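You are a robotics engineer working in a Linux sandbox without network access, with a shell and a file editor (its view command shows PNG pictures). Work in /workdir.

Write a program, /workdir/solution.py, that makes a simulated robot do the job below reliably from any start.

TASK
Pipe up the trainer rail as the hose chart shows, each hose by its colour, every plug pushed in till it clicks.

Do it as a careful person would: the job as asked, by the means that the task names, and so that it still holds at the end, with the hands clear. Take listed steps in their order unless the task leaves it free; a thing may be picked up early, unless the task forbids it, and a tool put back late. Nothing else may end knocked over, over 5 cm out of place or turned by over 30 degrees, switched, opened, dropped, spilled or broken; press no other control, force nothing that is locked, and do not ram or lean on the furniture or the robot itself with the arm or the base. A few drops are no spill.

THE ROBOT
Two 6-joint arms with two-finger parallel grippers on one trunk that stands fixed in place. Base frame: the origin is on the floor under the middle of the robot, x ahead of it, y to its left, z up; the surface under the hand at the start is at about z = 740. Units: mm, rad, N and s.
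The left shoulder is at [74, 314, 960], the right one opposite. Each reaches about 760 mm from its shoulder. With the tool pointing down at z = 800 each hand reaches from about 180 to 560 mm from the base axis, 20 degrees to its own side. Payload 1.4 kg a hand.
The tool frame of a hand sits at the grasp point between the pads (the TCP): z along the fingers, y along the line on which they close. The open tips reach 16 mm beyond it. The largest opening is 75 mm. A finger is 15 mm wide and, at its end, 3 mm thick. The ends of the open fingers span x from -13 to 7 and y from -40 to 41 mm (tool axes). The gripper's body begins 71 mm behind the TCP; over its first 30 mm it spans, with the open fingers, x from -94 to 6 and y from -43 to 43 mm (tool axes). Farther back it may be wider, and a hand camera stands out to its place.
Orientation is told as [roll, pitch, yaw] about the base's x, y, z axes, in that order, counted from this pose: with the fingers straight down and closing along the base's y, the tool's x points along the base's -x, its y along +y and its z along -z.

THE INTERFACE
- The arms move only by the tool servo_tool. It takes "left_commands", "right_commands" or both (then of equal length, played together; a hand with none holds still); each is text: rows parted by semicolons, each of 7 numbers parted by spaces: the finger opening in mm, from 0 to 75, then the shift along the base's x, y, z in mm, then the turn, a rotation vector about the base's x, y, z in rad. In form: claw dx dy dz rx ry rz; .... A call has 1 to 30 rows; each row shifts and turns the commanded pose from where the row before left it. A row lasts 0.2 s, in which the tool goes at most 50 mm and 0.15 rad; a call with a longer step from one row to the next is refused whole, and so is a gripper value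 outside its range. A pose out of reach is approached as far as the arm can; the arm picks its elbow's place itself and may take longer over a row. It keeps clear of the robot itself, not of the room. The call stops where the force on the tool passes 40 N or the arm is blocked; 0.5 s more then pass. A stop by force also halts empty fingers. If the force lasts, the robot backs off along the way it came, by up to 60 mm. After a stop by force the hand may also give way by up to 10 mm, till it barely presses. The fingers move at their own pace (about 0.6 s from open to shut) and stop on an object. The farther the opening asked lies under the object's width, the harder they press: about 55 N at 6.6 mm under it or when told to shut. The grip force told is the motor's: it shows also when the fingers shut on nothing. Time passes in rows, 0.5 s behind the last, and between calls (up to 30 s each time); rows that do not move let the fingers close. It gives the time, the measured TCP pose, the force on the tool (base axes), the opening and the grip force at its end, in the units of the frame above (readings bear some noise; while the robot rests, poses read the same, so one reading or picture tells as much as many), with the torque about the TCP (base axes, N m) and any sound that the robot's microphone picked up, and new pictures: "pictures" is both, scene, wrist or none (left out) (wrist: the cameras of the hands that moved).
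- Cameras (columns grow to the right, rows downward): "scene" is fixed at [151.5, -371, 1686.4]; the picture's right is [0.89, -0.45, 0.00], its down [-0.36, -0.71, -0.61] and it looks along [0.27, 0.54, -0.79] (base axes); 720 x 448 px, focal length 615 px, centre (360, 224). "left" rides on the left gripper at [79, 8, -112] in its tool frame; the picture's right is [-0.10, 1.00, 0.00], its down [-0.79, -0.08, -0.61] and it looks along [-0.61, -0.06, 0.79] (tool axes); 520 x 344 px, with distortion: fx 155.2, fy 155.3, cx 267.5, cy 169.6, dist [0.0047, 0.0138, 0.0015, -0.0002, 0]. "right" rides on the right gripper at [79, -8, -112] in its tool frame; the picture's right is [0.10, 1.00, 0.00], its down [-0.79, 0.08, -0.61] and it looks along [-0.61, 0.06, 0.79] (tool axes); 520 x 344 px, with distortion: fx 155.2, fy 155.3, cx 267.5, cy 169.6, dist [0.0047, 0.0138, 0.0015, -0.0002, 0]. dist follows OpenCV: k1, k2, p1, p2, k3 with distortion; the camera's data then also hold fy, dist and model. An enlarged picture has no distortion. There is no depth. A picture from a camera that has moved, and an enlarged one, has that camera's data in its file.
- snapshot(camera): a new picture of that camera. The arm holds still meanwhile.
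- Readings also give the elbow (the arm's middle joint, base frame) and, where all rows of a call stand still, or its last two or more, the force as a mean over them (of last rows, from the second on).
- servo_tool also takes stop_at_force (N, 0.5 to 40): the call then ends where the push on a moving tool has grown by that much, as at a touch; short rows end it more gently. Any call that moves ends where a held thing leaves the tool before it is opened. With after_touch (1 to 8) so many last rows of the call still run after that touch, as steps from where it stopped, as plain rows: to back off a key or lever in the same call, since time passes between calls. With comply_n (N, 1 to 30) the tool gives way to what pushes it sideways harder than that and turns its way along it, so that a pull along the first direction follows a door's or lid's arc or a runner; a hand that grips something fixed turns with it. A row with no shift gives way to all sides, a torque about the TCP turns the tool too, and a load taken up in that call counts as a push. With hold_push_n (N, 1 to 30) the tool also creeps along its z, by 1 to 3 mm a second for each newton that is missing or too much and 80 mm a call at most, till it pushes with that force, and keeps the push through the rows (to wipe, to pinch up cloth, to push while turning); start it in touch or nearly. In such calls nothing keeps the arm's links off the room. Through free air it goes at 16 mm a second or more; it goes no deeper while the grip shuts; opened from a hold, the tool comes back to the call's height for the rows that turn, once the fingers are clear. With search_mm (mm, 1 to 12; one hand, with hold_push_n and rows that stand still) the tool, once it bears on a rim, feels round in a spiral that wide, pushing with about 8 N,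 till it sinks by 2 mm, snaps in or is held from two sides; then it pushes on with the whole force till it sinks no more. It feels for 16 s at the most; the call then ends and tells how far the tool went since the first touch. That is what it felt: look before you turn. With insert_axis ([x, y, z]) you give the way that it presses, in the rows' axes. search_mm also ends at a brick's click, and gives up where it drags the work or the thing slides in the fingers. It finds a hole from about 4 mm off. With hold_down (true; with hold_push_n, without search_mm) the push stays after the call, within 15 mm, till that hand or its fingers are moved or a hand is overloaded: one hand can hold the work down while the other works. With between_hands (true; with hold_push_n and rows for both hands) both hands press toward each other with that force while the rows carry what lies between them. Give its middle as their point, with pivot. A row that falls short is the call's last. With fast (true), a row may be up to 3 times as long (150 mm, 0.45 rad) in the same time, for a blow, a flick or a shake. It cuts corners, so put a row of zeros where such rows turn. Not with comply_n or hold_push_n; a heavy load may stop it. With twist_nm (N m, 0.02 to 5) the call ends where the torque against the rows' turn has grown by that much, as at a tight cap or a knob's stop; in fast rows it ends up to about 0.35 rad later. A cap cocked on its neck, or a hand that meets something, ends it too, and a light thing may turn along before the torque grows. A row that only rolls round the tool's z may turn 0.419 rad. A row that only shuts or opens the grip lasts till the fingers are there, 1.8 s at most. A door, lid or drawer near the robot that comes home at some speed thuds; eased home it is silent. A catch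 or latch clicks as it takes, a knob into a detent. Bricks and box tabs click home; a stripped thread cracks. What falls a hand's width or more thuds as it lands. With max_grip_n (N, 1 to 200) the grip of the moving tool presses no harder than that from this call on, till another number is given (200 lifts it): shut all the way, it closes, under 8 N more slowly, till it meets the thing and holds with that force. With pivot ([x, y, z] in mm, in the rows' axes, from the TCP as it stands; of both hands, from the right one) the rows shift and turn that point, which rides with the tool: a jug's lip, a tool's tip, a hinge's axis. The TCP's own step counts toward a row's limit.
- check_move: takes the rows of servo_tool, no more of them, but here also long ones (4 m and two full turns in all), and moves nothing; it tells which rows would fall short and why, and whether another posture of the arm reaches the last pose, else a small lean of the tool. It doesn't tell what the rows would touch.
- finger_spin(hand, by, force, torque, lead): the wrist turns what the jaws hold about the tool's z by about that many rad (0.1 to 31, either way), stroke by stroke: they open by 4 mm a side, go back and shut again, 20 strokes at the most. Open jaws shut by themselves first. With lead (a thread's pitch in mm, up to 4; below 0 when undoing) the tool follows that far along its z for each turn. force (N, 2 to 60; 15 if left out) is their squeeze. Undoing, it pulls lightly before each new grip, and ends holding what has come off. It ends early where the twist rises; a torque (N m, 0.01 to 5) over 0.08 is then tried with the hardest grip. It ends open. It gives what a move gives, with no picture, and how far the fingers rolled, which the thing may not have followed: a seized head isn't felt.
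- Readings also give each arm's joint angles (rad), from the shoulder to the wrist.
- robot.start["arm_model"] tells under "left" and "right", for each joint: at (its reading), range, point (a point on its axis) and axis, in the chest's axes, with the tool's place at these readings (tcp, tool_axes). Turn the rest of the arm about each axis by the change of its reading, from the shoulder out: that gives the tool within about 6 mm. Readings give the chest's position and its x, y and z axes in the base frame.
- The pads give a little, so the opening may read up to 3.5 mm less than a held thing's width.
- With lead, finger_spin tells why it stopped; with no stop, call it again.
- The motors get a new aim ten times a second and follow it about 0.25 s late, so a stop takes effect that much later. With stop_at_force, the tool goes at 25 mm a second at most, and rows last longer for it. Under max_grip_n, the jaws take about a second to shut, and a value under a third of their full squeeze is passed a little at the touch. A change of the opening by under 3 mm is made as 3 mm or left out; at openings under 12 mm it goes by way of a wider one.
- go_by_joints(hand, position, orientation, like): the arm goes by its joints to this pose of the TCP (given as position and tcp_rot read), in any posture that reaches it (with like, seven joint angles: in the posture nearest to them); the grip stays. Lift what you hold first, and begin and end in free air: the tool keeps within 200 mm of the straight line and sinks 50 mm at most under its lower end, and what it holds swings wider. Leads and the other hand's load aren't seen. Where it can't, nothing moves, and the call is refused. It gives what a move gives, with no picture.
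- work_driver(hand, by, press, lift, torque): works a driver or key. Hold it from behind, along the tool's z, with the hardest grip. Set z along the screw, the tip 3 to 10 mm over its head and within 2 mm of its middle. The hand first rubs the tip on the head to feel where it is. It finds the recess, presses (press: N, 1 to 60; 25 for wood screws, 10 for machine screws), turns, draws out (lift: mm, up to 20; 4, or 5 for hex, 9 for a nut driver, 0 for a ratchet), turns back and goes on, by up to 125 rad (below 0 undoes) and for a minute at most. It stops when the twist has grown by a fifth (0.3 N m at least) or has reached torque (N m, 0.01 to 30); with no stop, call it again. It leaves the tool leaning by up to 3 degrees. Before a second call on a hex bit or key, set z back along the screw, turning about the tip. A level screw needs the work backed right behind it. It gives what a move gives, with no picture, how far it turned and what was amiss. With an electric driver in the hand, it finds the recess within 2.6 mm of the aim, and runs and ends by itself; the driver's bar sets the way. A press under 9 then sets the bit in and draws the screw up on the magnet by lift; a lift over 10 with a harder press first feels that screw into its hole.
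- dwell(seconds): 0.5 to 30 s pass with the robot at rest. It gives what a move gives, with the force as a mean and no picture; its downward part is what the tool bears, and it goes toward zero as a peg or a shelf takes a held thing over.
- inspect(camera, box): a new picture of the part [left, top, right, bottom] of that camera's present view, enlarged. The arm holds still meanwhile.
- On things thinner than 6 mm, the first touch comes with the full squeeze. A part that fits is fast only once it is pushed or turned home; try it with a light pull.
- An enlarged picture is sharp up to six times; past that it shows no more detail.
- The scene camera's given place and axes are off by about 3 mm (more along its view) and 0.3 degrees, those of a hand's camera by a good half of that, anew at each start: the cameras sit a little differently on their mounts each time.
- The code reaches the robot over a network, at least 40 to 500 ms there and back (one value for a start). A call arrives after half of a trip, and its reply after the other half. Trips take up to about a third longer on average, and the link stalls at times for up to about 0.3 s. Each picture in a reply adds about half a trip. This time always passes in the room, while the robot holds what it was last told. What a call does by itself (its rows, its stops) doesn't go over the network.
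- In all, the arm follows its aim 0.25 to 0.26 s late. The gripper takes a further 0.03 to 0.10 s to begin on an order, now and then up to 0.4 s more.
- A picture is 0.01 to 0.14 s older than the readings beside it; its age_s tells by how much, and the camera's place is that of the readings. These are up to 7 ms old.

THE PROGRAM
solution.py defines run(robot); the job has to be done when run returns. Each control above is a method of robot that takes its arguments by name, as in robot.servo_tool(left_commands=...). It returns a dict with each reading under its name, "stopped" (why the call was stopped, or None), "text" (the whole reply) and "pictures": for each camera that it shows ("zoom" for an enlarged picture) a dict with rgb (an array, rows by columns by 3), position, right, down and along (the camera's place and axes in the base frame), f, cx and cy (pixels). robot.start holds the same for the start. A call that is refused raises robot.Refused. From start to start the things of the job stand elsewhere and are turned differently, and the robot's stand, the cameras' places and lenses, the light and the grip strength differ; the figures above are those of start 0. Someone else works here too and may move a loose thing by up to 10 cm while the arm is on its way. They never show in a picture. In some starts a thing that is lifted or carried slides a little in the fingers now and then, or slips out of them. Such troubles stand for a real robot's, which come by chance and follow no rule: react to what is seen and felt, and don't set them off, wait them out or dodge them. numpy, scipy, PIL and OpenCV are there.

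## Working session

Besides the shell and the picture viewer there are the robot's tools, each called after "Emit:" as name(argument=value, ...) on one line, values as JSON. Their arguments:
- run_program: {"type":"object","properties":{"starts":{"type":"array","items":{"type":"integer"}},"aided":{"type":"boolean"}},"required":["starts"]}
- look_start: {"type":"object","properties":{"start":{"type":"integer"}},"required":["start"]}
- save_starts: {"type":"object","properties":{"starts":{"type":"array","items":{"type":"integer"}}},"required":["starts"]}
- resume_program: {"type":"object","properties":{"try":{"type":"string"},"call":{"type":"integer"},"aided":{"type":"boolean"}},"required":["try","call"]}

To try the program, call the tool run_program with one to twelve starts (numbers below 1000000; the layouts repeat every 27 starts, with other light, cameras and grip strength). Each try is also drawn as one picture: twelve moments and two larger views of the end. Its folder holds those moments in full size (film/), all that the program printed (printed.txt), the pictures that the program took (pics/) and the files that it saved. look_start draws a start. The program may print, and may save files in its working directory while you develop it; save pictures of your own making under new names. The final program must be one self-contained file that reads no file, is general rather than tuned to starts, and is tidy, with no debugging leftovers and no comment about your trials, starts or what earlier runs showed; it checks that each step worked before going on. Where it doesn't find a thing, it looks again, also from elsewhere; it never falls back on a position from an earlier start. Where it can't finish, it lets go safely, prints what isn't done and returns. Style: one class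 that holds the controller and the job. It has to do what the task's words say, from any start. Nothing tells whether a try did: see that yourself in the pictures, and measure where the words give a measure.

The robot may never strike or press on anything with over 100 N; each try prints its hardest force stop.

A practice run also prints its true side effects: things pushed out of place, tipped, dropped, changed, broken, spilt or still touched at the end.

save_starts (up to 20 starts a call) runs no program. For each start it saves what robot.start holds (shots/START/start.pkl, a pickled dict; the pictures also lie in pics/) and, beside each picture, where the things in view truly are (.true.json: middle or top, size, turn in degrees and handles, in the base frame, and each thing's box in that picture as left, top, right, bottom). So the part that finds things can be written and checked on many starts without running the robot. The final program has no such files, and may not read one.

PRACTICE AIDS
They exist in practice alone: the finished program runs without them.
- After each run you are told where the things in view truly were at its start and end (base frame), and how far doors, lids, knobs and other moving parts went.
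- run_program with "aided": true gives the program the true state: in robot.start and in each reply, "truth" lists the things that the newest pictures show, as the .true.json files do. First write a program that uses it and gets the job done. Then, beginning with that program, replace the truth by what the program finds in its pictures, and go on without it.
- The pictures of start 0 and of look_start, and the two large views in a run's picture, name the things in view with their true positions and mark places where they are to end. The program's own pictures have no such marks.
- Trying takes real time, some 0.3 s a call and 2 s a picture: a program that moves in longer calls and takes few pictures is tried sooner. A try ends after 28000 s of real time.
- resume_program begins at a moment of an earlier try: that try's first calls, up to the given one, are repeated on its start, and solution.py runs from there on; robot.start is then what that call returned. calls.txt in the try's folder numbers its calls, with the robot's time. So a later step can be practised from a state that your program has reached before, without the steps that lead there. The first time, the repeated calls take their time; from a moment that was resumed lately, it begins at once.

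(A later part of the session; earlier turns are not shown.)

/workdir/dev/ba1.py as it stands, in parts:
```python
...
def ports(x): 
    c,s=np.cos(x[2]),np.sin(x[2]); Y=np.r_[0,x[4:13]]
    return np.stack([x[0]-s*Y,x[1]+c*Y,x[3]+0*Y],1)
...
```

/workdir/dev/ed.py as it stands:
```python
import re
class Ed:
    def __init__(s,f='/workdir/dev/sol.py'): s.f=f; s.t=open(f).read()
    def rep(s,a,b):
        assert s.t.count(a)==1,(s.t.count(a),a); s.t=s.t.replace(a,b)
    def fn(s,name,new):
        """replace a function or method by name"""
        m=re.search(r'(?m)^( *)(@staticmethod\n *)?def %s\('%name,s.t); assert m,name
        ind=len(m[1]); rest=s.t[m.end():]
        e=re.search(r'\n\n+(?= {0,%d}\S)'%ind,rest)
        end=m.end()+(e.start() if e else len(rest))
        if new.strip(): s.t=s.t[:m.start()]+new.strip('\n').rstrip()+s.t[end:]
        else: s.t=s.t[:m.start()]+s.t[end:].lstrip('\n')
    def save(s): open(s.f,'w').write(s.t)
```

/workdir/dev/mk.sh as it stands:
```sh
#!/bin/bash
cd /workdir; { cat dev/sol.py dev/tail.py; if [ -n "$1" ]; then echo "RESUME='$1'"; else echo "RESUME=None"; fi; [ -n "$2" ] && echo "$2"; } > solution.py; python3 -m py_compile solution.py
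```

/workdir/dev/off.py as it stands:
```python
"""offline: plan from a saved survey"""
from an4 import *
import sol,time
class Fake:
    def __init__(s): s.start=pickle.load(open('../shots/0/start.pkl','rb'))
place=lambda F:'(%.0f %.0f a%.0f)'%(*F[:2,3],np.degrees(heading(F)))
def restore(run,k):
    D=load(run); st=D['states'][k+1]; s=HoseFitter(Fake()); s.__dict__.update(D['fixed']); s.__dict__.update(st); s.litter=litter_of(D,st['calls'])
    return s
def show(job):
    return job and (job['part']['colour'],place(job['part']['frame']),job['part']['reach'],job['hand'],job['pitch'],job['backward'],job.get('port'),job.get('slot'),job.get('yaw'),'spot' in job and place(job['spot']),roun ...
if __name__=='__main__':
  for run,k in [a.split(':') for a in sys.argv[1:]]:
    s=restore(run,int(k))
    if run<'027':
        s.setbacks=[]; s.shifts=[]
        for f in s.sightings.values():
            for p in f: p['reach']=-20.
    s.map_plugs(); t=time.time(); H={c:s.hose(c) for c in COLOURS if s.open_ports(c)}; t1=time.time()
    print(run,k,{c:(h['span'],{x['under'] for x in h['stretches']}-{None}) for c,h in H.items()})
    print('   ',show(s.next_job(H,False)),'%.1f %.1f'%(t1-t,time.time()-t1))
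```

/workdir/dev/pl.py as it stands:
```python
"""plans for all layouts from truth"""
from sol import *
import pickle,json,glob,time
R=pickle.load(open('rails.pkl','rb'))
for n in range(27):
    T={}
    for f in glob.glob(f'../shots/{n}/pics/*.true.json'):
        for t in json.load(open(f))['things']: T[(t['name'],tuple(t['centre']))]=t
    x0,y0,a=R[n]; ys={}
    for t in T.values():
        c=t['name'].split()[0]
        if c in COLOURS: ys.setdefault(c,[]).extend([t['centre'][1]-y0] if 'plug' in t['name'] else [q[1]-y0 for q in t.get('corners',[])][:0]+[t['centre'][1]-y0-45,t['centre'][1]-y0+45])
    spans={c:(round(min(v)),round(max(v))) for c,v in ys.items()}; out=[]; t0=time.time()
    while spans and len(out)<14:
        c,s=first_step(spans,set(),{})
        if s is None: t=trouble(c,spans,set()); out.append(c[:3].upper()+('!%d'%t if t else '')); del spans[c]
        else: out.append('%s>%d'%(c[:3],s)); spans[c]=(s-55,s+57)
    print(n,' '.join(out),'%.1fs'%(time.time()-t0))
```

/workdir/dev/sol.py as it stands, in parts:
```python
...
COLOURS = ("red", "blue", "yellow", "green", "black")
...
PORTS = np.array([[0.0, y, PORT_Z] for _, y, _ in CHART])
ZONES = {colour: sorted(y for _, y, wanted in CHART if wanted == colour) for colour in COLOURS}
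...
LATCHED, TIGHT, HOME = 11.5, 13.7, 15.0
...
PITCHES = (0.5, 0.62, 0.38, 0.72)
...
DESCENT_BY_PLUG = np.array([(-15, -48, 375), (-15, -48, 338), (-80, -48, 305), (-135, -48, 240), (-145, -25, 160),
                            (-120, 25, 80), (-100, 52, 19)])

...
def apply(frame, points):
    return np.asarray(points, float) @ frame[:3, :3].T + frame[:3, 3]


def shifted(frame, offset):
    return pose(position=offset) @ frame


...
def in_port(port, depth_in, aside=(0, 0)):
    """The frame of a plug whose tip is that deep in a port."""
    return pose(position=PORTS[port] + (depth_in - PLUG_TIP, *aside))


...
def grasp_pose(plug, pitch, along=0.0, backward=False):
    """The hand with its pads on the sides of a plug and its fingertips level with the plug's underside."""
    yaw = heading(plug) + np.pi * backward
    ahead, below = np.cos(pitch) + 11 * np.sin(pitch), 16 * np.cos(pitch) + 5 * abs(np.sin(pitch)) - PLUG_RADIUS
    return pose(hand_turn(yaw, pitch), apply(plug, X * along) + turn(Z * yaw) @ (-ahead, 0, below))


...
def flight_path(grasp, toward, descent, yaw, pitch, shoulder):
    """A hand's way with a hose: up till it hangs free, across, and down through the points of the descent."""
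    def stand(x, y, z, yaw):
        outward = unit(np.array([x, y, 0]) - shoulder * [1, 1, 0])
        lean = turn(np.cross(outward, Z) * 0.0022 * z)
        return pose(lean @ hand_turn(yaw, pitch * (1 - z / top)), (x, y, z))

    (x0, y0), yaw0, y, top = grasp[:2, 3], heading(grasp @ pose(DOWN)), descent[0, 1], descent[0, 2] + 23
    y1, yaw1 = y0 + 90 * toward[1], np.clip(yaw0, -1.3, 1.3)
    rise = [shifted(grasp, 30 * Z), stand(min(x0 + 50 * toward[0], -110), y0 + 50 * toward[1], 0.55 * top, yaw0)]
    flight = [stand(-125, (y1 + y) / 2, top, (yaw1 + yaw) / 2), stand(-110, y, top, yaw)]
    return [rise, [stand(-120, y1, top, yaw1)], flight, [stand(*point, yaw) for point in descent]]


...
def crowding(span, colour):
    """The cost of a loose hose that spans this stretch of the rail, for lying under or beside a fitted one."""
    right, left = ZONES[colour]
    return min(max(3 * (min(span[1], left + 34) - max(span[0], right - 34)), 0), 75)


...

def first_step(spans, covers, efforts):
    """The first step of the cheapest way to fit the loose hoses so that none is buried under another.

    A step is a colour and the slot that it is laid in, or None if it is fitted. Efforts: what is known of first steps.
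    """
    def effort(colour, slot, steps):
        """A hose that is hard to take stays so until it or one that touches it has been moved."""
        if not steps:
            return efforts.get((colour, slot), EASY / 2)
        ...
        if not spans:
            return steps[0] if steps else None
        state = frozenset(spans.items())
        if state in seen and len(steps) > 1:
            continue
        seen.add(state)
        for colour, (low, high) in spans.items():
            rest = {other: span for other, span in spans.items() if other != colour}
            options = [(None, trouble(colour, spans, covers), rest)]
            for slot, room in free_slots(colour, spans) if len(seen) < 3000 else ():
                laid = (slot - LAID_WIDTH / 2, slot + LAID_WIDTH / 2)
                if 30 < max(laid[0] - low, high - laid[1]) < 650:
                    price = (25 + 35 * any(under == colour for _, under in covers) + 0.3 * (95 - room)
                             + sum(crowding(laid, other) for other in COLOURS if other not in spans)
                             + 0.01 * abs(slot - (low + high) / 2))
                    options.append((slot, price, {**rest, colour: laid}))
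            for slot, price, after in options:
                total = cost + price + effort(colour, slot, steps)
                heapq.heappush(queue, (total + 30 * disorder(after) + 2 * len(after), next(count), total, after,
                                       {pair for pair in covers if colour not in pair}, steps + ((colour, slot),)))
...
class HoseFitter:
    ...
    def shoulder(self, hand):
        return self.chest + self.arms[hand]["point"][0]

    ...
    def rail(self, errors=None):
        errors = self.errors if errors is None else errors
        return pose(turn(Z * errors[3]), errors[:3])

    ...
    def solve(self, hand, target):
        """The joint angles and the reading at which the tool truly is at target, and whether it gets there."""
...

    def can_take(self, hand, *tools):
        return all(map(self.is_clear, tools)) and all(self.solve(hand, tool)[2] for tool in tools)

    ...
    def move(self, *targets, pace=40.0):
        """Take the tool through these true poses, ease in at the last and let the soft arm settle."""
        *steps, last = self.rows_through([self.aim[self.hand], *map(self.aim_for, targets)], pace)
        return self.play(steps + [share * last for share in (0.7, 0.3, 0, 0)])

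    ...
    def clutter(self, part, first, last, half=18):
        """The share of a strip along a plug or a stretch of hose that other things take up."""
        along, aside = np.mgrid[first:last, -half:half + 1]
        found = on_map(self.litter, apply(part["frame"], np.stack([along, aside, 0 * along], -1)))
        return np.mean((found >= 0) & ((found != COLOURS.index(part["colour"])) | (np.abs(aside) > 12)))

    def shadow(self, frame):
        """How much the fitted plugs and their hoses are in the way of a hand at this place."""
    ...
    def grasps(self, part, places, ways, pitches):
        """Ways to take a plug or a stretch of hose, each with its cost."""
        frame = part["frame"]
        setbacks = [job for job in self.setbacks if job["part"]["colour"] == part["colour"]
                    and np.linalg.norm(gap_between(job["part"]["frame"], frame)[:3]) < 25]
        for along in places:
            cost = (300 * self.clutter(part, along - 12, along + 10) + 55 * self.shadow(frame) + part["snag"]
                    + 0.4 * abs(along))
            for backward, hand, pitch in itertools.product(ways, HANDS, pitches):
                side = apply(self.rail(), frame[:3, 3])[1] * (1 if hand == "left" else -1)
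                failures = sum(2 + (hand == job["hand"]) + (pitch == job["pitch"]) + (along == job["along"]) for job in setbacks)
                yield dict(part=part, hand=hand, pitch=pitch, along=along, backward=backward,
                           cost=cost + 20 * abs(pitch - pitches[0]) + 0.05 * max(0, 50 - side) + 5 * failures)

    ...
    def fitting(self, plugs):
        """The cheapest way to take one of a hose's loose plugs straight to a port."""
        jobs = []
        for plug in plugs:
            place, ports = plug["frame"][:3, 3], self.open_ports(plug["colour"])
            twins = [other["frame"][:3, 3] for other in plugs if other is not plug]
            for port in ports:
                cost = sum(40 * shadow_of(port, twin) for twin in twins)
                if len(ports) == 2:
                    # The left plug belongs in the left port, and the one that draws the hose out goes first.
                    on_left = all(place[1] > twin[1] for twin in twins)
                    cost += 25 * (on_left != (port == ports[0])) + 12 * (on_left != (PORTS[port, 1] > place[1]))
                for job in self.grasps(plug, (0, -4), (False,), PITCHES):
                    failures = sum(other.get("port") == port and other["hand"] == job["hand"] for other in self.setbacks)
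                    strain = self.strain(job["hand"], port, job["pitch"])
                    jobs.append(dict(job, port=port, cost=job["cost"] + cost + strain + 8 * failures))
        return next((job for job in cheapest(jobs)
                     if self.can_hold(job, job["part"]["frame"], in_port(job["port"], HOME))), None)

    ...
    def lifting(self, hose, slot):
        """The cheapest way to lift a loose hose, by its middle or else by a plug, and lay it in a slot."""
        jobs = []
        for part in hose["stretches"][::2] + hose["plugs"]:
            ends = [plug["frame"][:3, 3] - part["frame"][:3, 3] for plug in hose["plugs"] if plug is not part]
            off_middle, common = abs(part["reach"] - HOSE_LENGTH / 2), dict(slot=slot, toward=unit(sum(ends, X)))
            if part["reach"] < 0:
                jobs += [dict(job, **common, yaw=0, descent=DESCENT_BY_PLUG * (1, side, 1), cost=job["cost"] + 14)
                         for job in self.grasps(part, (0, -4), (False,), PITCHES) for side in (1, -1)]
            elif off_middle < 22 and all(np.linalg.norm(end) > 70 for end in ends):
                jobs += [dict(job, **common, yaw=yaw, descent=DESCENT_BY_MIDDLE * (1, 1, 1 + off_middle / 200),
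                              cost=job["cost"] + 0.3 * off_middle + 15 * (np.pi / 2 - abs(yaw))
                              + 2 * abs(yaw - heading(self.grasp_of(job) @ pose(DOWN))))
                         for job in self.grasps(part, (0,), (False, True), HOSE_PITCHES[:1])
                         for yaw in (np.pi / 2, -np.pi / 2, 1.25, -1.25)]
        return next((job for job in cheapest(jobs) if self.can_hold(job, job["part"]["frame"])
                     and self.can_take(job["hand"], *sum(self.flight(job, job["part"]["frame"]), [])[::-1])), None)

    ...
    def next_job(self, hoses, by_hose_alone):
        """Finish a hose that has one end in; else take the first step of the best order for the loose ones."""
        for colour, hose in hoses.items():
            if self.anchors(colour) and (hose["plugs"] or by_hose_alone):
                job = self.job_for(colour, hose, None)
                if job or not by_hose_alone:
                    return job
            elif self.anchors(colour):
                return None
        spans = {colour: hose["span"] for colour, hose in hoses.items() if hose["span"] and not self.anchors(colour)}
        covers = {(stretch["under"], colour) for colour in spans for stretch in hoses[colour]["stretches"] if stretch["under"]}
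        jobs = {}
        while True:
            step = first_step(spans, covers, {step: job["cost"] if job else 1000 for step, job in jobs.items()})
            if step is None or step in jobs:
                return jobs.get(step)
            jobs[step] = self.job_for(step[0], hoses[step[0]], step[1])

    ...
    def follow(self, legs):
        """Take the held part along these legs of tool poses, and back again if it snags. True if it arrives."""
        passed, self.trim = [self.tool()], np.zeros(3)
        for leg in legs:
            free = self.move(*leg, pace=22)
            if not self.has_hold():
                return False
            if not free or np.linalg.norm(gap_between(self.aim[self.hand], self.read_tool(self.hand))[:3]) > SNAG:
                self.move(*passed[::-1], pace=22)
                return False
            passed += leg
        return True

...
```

View /workdir/dev/m2.png

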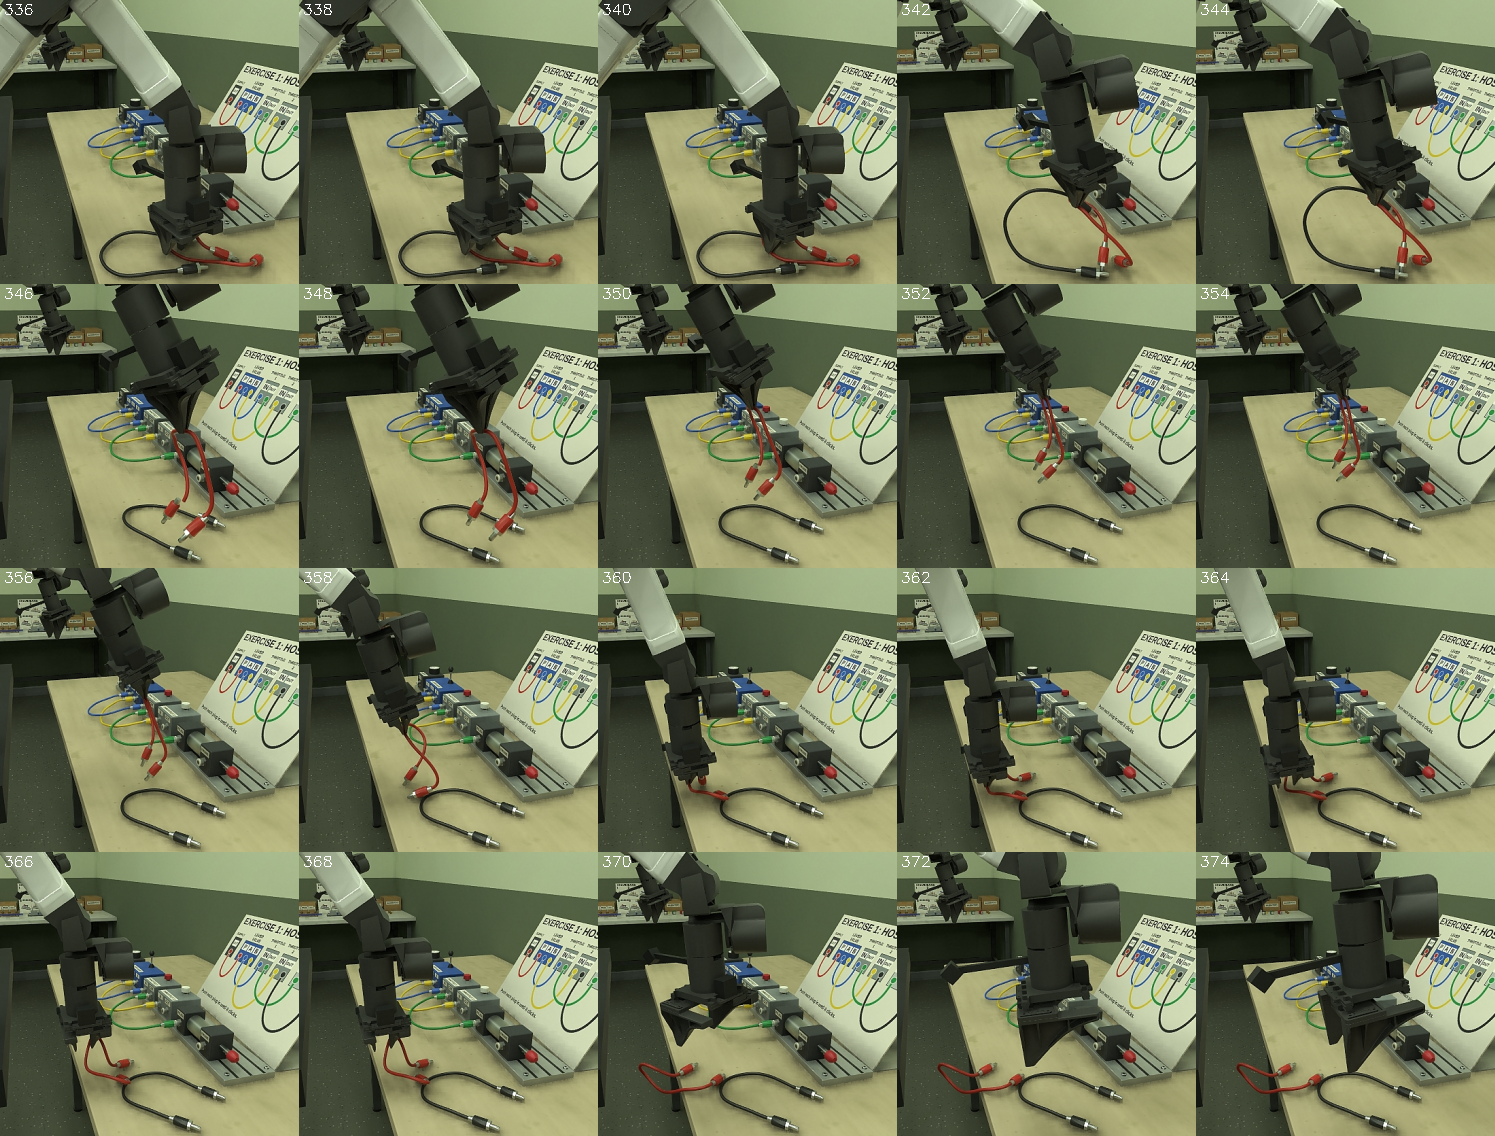

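```bash
cd /workdir/dev; cat > e1.py <<'EOF'
from ed import Ed
e=Ed()
e.fn('trouble','''
def one_hand(start, end, limits, spare=0):
    """Whether one hand gets from start to end along the rail. Limits: how far across each hand can fit a plug."""
    return min(start + 45, end) - spare > limits[0] or max(start - 45, end) + spare < limits[1]


def trouble(colour, spans, covers, limits):
    """How much the other hoses would be in the way if this one were fitted now. Spans: where the loose ones lie."""
    (low, high), (right, left) = spans[colour], ZONES[colour]
    middle, goal = (low + high) / 2, (right + left) / 2
    first_plug, first_port, second_plug = (low, right, high) if middle > goal else (high, left, low)
    dragged = sorted((second_plug, min(max(second_plug, left - 240), right + 240)))
    cost = 45 * (not one_hand(first_plug, first_port, limits))
    for other in set(COLOURS) - {colour}:
        a, b = spans.get(other, ZONES[other])
        if other in spans:
            cost += crowding((a, b), colour) + 12 * ((other, colour) in covers)
            cost += 60 * (min(middle, goal) < (a + b) / 2 < max(middle, goal))
        else:
            cost += 60 * (dragged[0] < b + 22 and dragged[1] > a - 22)
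    return cost
''')
e.rep('def first_step(spans, covers, efforts):','def first_step(spans, covers, limits, efforts):')
e.rep('trouble(colour, spans, covers), rest)]','trouble(colour, spans, covers, limits), rest)]')
e.rep('if 30 < max(laid[0] - low, high - laid[1]) < 650:','if max(laid[0] - low, high - laid[1]) > 30 and one_hand((low + high) / 2, slot, limits, 45):')
e.rep('''            step = first_step(spans, covers, {step: job["cost"] if job else 1000 for step, job in jobs.items()})
''','''            efforts = {step: job["cost"] if job else 1000 for step, job in jobs.items()}
            step = first_step(spans, covers, limits, efforts)
''')
e.rep('''        jobs = {}
        while True:''','''        jobs, limits = {}, (min(self.range_of("left")), max(self.range_of("right")))
        while True:''')
e.rep('''    def can_take(self, hand, *tools):''','''    def range_of(self, hand):
        """Places along the rail at which this hand could fit a plug, beginning with the one before its shoulder."""
        own = apply(np.linalg.inv(self.rail()), self.shoulder(hand))[1]
        places = own - np.sign(self.shoulder(hand)[1]) * np.arange(300, 520, 15)
        return [own] + [y for y in places
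                        if self.solve(hand, grasp_pose(shifted(in_port(0, HOME), Y * y), PITCHES[1]))[2]]

    def can_take(self, hand, *tools):''')
e.rep('''            cost = (300 * self.clutter(part, along - 12, along + 10) + 55 * self.shadow(frame) + part["snag"]
                    + 0.4 * abs(along))
''','''            # A loop of hose that stands up over a plug shows on the map as lying ahead of it.
            cost = (300 * self.clutter(part, along - 12, along + 10) + 55 * self.shadow(frame) + part["snag"]
                    + 60 * (part["reach"] < 0) * self.clutter(part, along + 10, along + 45) + 0.4 * abs(along))
''')
e.rep('''                    cost += 25 * (on_left != (port == ports[0])) + 12 * (on_left != (PORTS[port, 1] > place[1]))
''','''                    low, high = sorted((place[1], PORTS[port, 1]))
                    cost += 50 * (on_left != (port == ports[0])) + 12 * (on_left != (PORTS[port, 1] > place[1]))
                    cost += 50 * any(low + 15 < twin[1] < high - 15 for twin in twins)
''')
e.rep('''by its middle or else by a plug, and lay it in a slot."""''','''and lay it in a slot: by its middle unless it is curled, or by a plug."""''')
e.rep('all(np.linalg.norm(end) > 70 for end in ends)','all(np.linalg.norm(end) > 115 for end in ends)')
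e.rep('(-120, 25, 80), (-100, 52, 19)])','(-120, 25, 80), (-100, 52, 23)])')
e.rep('''    return [rise, [stand(-120, y1, top, yaw1)], flight, [stand(*point, yaw) for point in descent]]''','''    *fall, landing = [stand(*point, yaw) for point in descent]
    return [rise, [stand(-120, y1, top, yaw1)], flight, fall, [landing]]''')
e.rep('''            free = self.move(*leg, pace=22)
''','''            free = self.move(*leg, pace=12 if leg is legs[-1] else 22)
''')
e.save()
EOF
python3 e1.py; sed -i 's/c,s=first_step(spans,set(),{})/c,s=first_step(spans,set(),L,{})/; s/trouble(c,spans,set())/trouble(c,spans,set(),L)/; s/x0,y0,a=R\[n\]; ys={}/x0,y0,a=R[n]; ys={}; r=110 if x0>520 else 145; L=(-y0-r,-y0+r)/' pl.py; python3 pl.py; python3 - <<'EOF'
from off import *
for run in ('033_start54','033_start70','033_start64','033_start74'):
    s=restore(run,0); t=time.time(); print(min(s.range_of('left'))+s.errors[1],max(s.range_of('right'))+s.errors[1],time.time()-t)
EOF
python3 off.py 033_start71:0 033_start71:2 033_start71:14 033_start71:18 033_start56:0 033_start56:12 033_start56:14 033_start62:0 033_start62:16 033_start62:20 033_start54:0 | cut -c1-200
```

```text
0 bla>-720 red>30 GRE BLA YEL!30 BLU RED 0.0s
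1 red>140 gre>-290 BLA GRE YEL BLU RED 0.0s
2 red>40 yel>-380 BLU RED YEL gre>-780 BLA GRE!60 0.1s
3 gre>-590 bla>-740 red>160 YEL BLU RED GRE BLA 0.0s
4 bla>-730 red>150 YEL BLU RED GRE BLA 0.0s
5 bla>-710 GRE BLA red>160 YEL BLU RED 0.0s
6 gre>-580 bla>-730 red>140 YEL BLU RED GRE BLA 0.0s
7 bla>-750 red>140 GRE BLA blu>0 YEL BLU RED 0.0s
8 blu>-90 red>60 YEL BLU RED BLA!24 GRE!60 0.1s
9 red>50 gre>-350 BLA GRE YEL BLU RED 0.0s
10 bla>-800 red>-510 YEL BLU red>-60 RED GRE BLA 0.0s
11 red>60 bla>-800 YEL BLU RED GRE BLA 0.0s
12 gre>-350 BLA GRE blu>0 red>140 YEL BLU RED 0.0s
13 bla>-720 blu>-30 red>120 YEL BLU RED GRE BLA 0.0s
14 red>140 gre>-780 BLA gre>-360 GRE YEL BLU RED 0.0s
15 bla>-690 blu>-20 red>130 YEL BLU RED GRE BLA 0.0s
16 red>70 gre>-630 bla>-780 YEL BLU RED GRE BLA 0.0s
17 gre>-590 bla>-740 blu>20 red>-310 red>150 YEL BLU RED GRE BLA 0.1s
18 red>160 yel>-160 gre>-330 BLA GRE YEL BLU RED 0.0s
19 bla>-730 blu>30 red>160 YEL BLU RED GRE BLA 0.0s
20 red>140 blu>-10 YEL BLU RED bla>-800 GRE BLA 0.0s
21 bla>-710 red>140 GRE BLA blu>-20 YEL BLU RED 0.0s
22 bla>-730 GRE BLA red>150 YEL BLU RED 0.0s
23 gre>-780 BLA yel>-160 blu>-10 red>140 gre>-360 GRE YEL BLU RED 0.0s
24 bla>-740 red>140 YEL BLU RED GRE BLA 0.0s
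25 gre>-560 bla>-710 red>150 YEL BLU RED GRE BLA 0.0s
26 blu>0 red>140 gre>-410 gre>-360 BLA GRE YEL BLU RED 0.0s
-99.09519170034088 81.01436065837748 0.19046521186828613
-126.93547976927124 128.1768502699245 0.16052532196044922
-83.45408915264892 96.60653764227192 0.19279170036315918
-140.99387900735042 129.06366613965304 0.15845108032226562
033_start71 0 {'red': ((-521, -394), set()), 'blue': ((-29, 114), set()), 'yellow': ((-238, -91), set()), 'green': ((-759, -617), set()), 'black': ((-431, -285), set())}
    ('green', '(-220 -657 a66)', 160.0, 'right', 0.15, False, None, -620, 1.5707963267948966, False, 2) 0.6 0.3
033_start71 2 {'red': ((-521, -395), set()), 'blue': ((-29, 114), set()), 'yellow': ((-238, -91), set()), 'green': ((-684, -567), set()), 'black': ((-431, -285), set())}
    ('black', '(-93 -326 a-25)', -20.0, 'right', 0.5, False, None, -780.0, 0, False, 17) 0.6 0.3
033_start71 14 {'red': ((-850, -720), {'black'}), 'green': ((-684, -567), set()), 'black': ((-817, -703), set())}
    ('red', '(19 -834 a38)', -20.0, 'right', 0.5, False, None, -480.0, 0, False, 16) 0.4 0.2
033_start71 18 {'red': ((-850, -719), {'black'}), 'black': ((-817, -704), set())}
    ('black', '(-77 -740 a-23)', -20.0, 'right', 0.5, False, 7, None, None, False, 19) 0.3 0.5
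033_start56 0 {'red': ((-443, -295), set()), 'blue': ((-177, -44), set()), 'yellow': ((-340, -204), {'red'}), 'green': ((-770, -642), set()), 'black': ((-585, -463), set())}
    ('red', '(-229 -409 a-61)', 160.0, 'left', 0.15, False, None, 50, -1.25, False, 8) 0.6 0.6
033_start56 12 {'red': ((93, 206), set()), 'green': ((-770, -642), set()), 'black': ((-585, -463), set())}
    ('red', '(-67 113 a15)', -20.0, 'left', 0.5, False, 1, None, None, False, 0) 0.4 0.6
033_start56 14 {'red': ((93, 206), set()), 'green': ((-769, -642), set()), 'black': ((-118, 9), set())}
    ('green', '(-191 -716 a-84)', 160.0, 'right', 0.15, True, None, -560, 1.5707963267948966, False, 1) 0.4 0.3
033_start62 0 {'red': ((-489, -329), set()), 'blue': ((-10, 135), set()), 'yellow': ((-311, -190), set()), 'green': ((-830, -684), set()), 'black': ((-606, -453), set())}
    ('blue', '(-200 100 a66)', 160.0, 'left', 0.15, False, None, -100, 1.5707963267948966, False, 2) 0.6 0.2
033_start62 16 {'green': ((-830, -684), set()), 'black': ((-605, -453), set())}
    ('black', '(-92 -551 a33)', -20.0, 'right', 0.5, False, 9, None, None, False, 0) 0.2 0.5
033_start62 20 {'green': ((-830, -684), set())}
    ('green', '(-68 -684 a27)', -20.0, 'right', 0.72, False, 5, None, None, False, 29) 0.1 0.6
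033_start54 0 {'red': ((-385, -263), {'black'}), 'blue': ((-187, -67), {'yellow'}), 'yellow': ((-221, -88), set()), 'green': ((-627, -494), set()), 'black': ((-479, -356), set())}
    ('black', '(-119 -471 a5)', -20.0, 'right', 0.5, False, None, -720, 0, False, 14) 0.7 0.3
```

```bash
cd /workdir/dev; ./mk.sh "" "MAX_JOBS=30"
```

```text
(no output)
```

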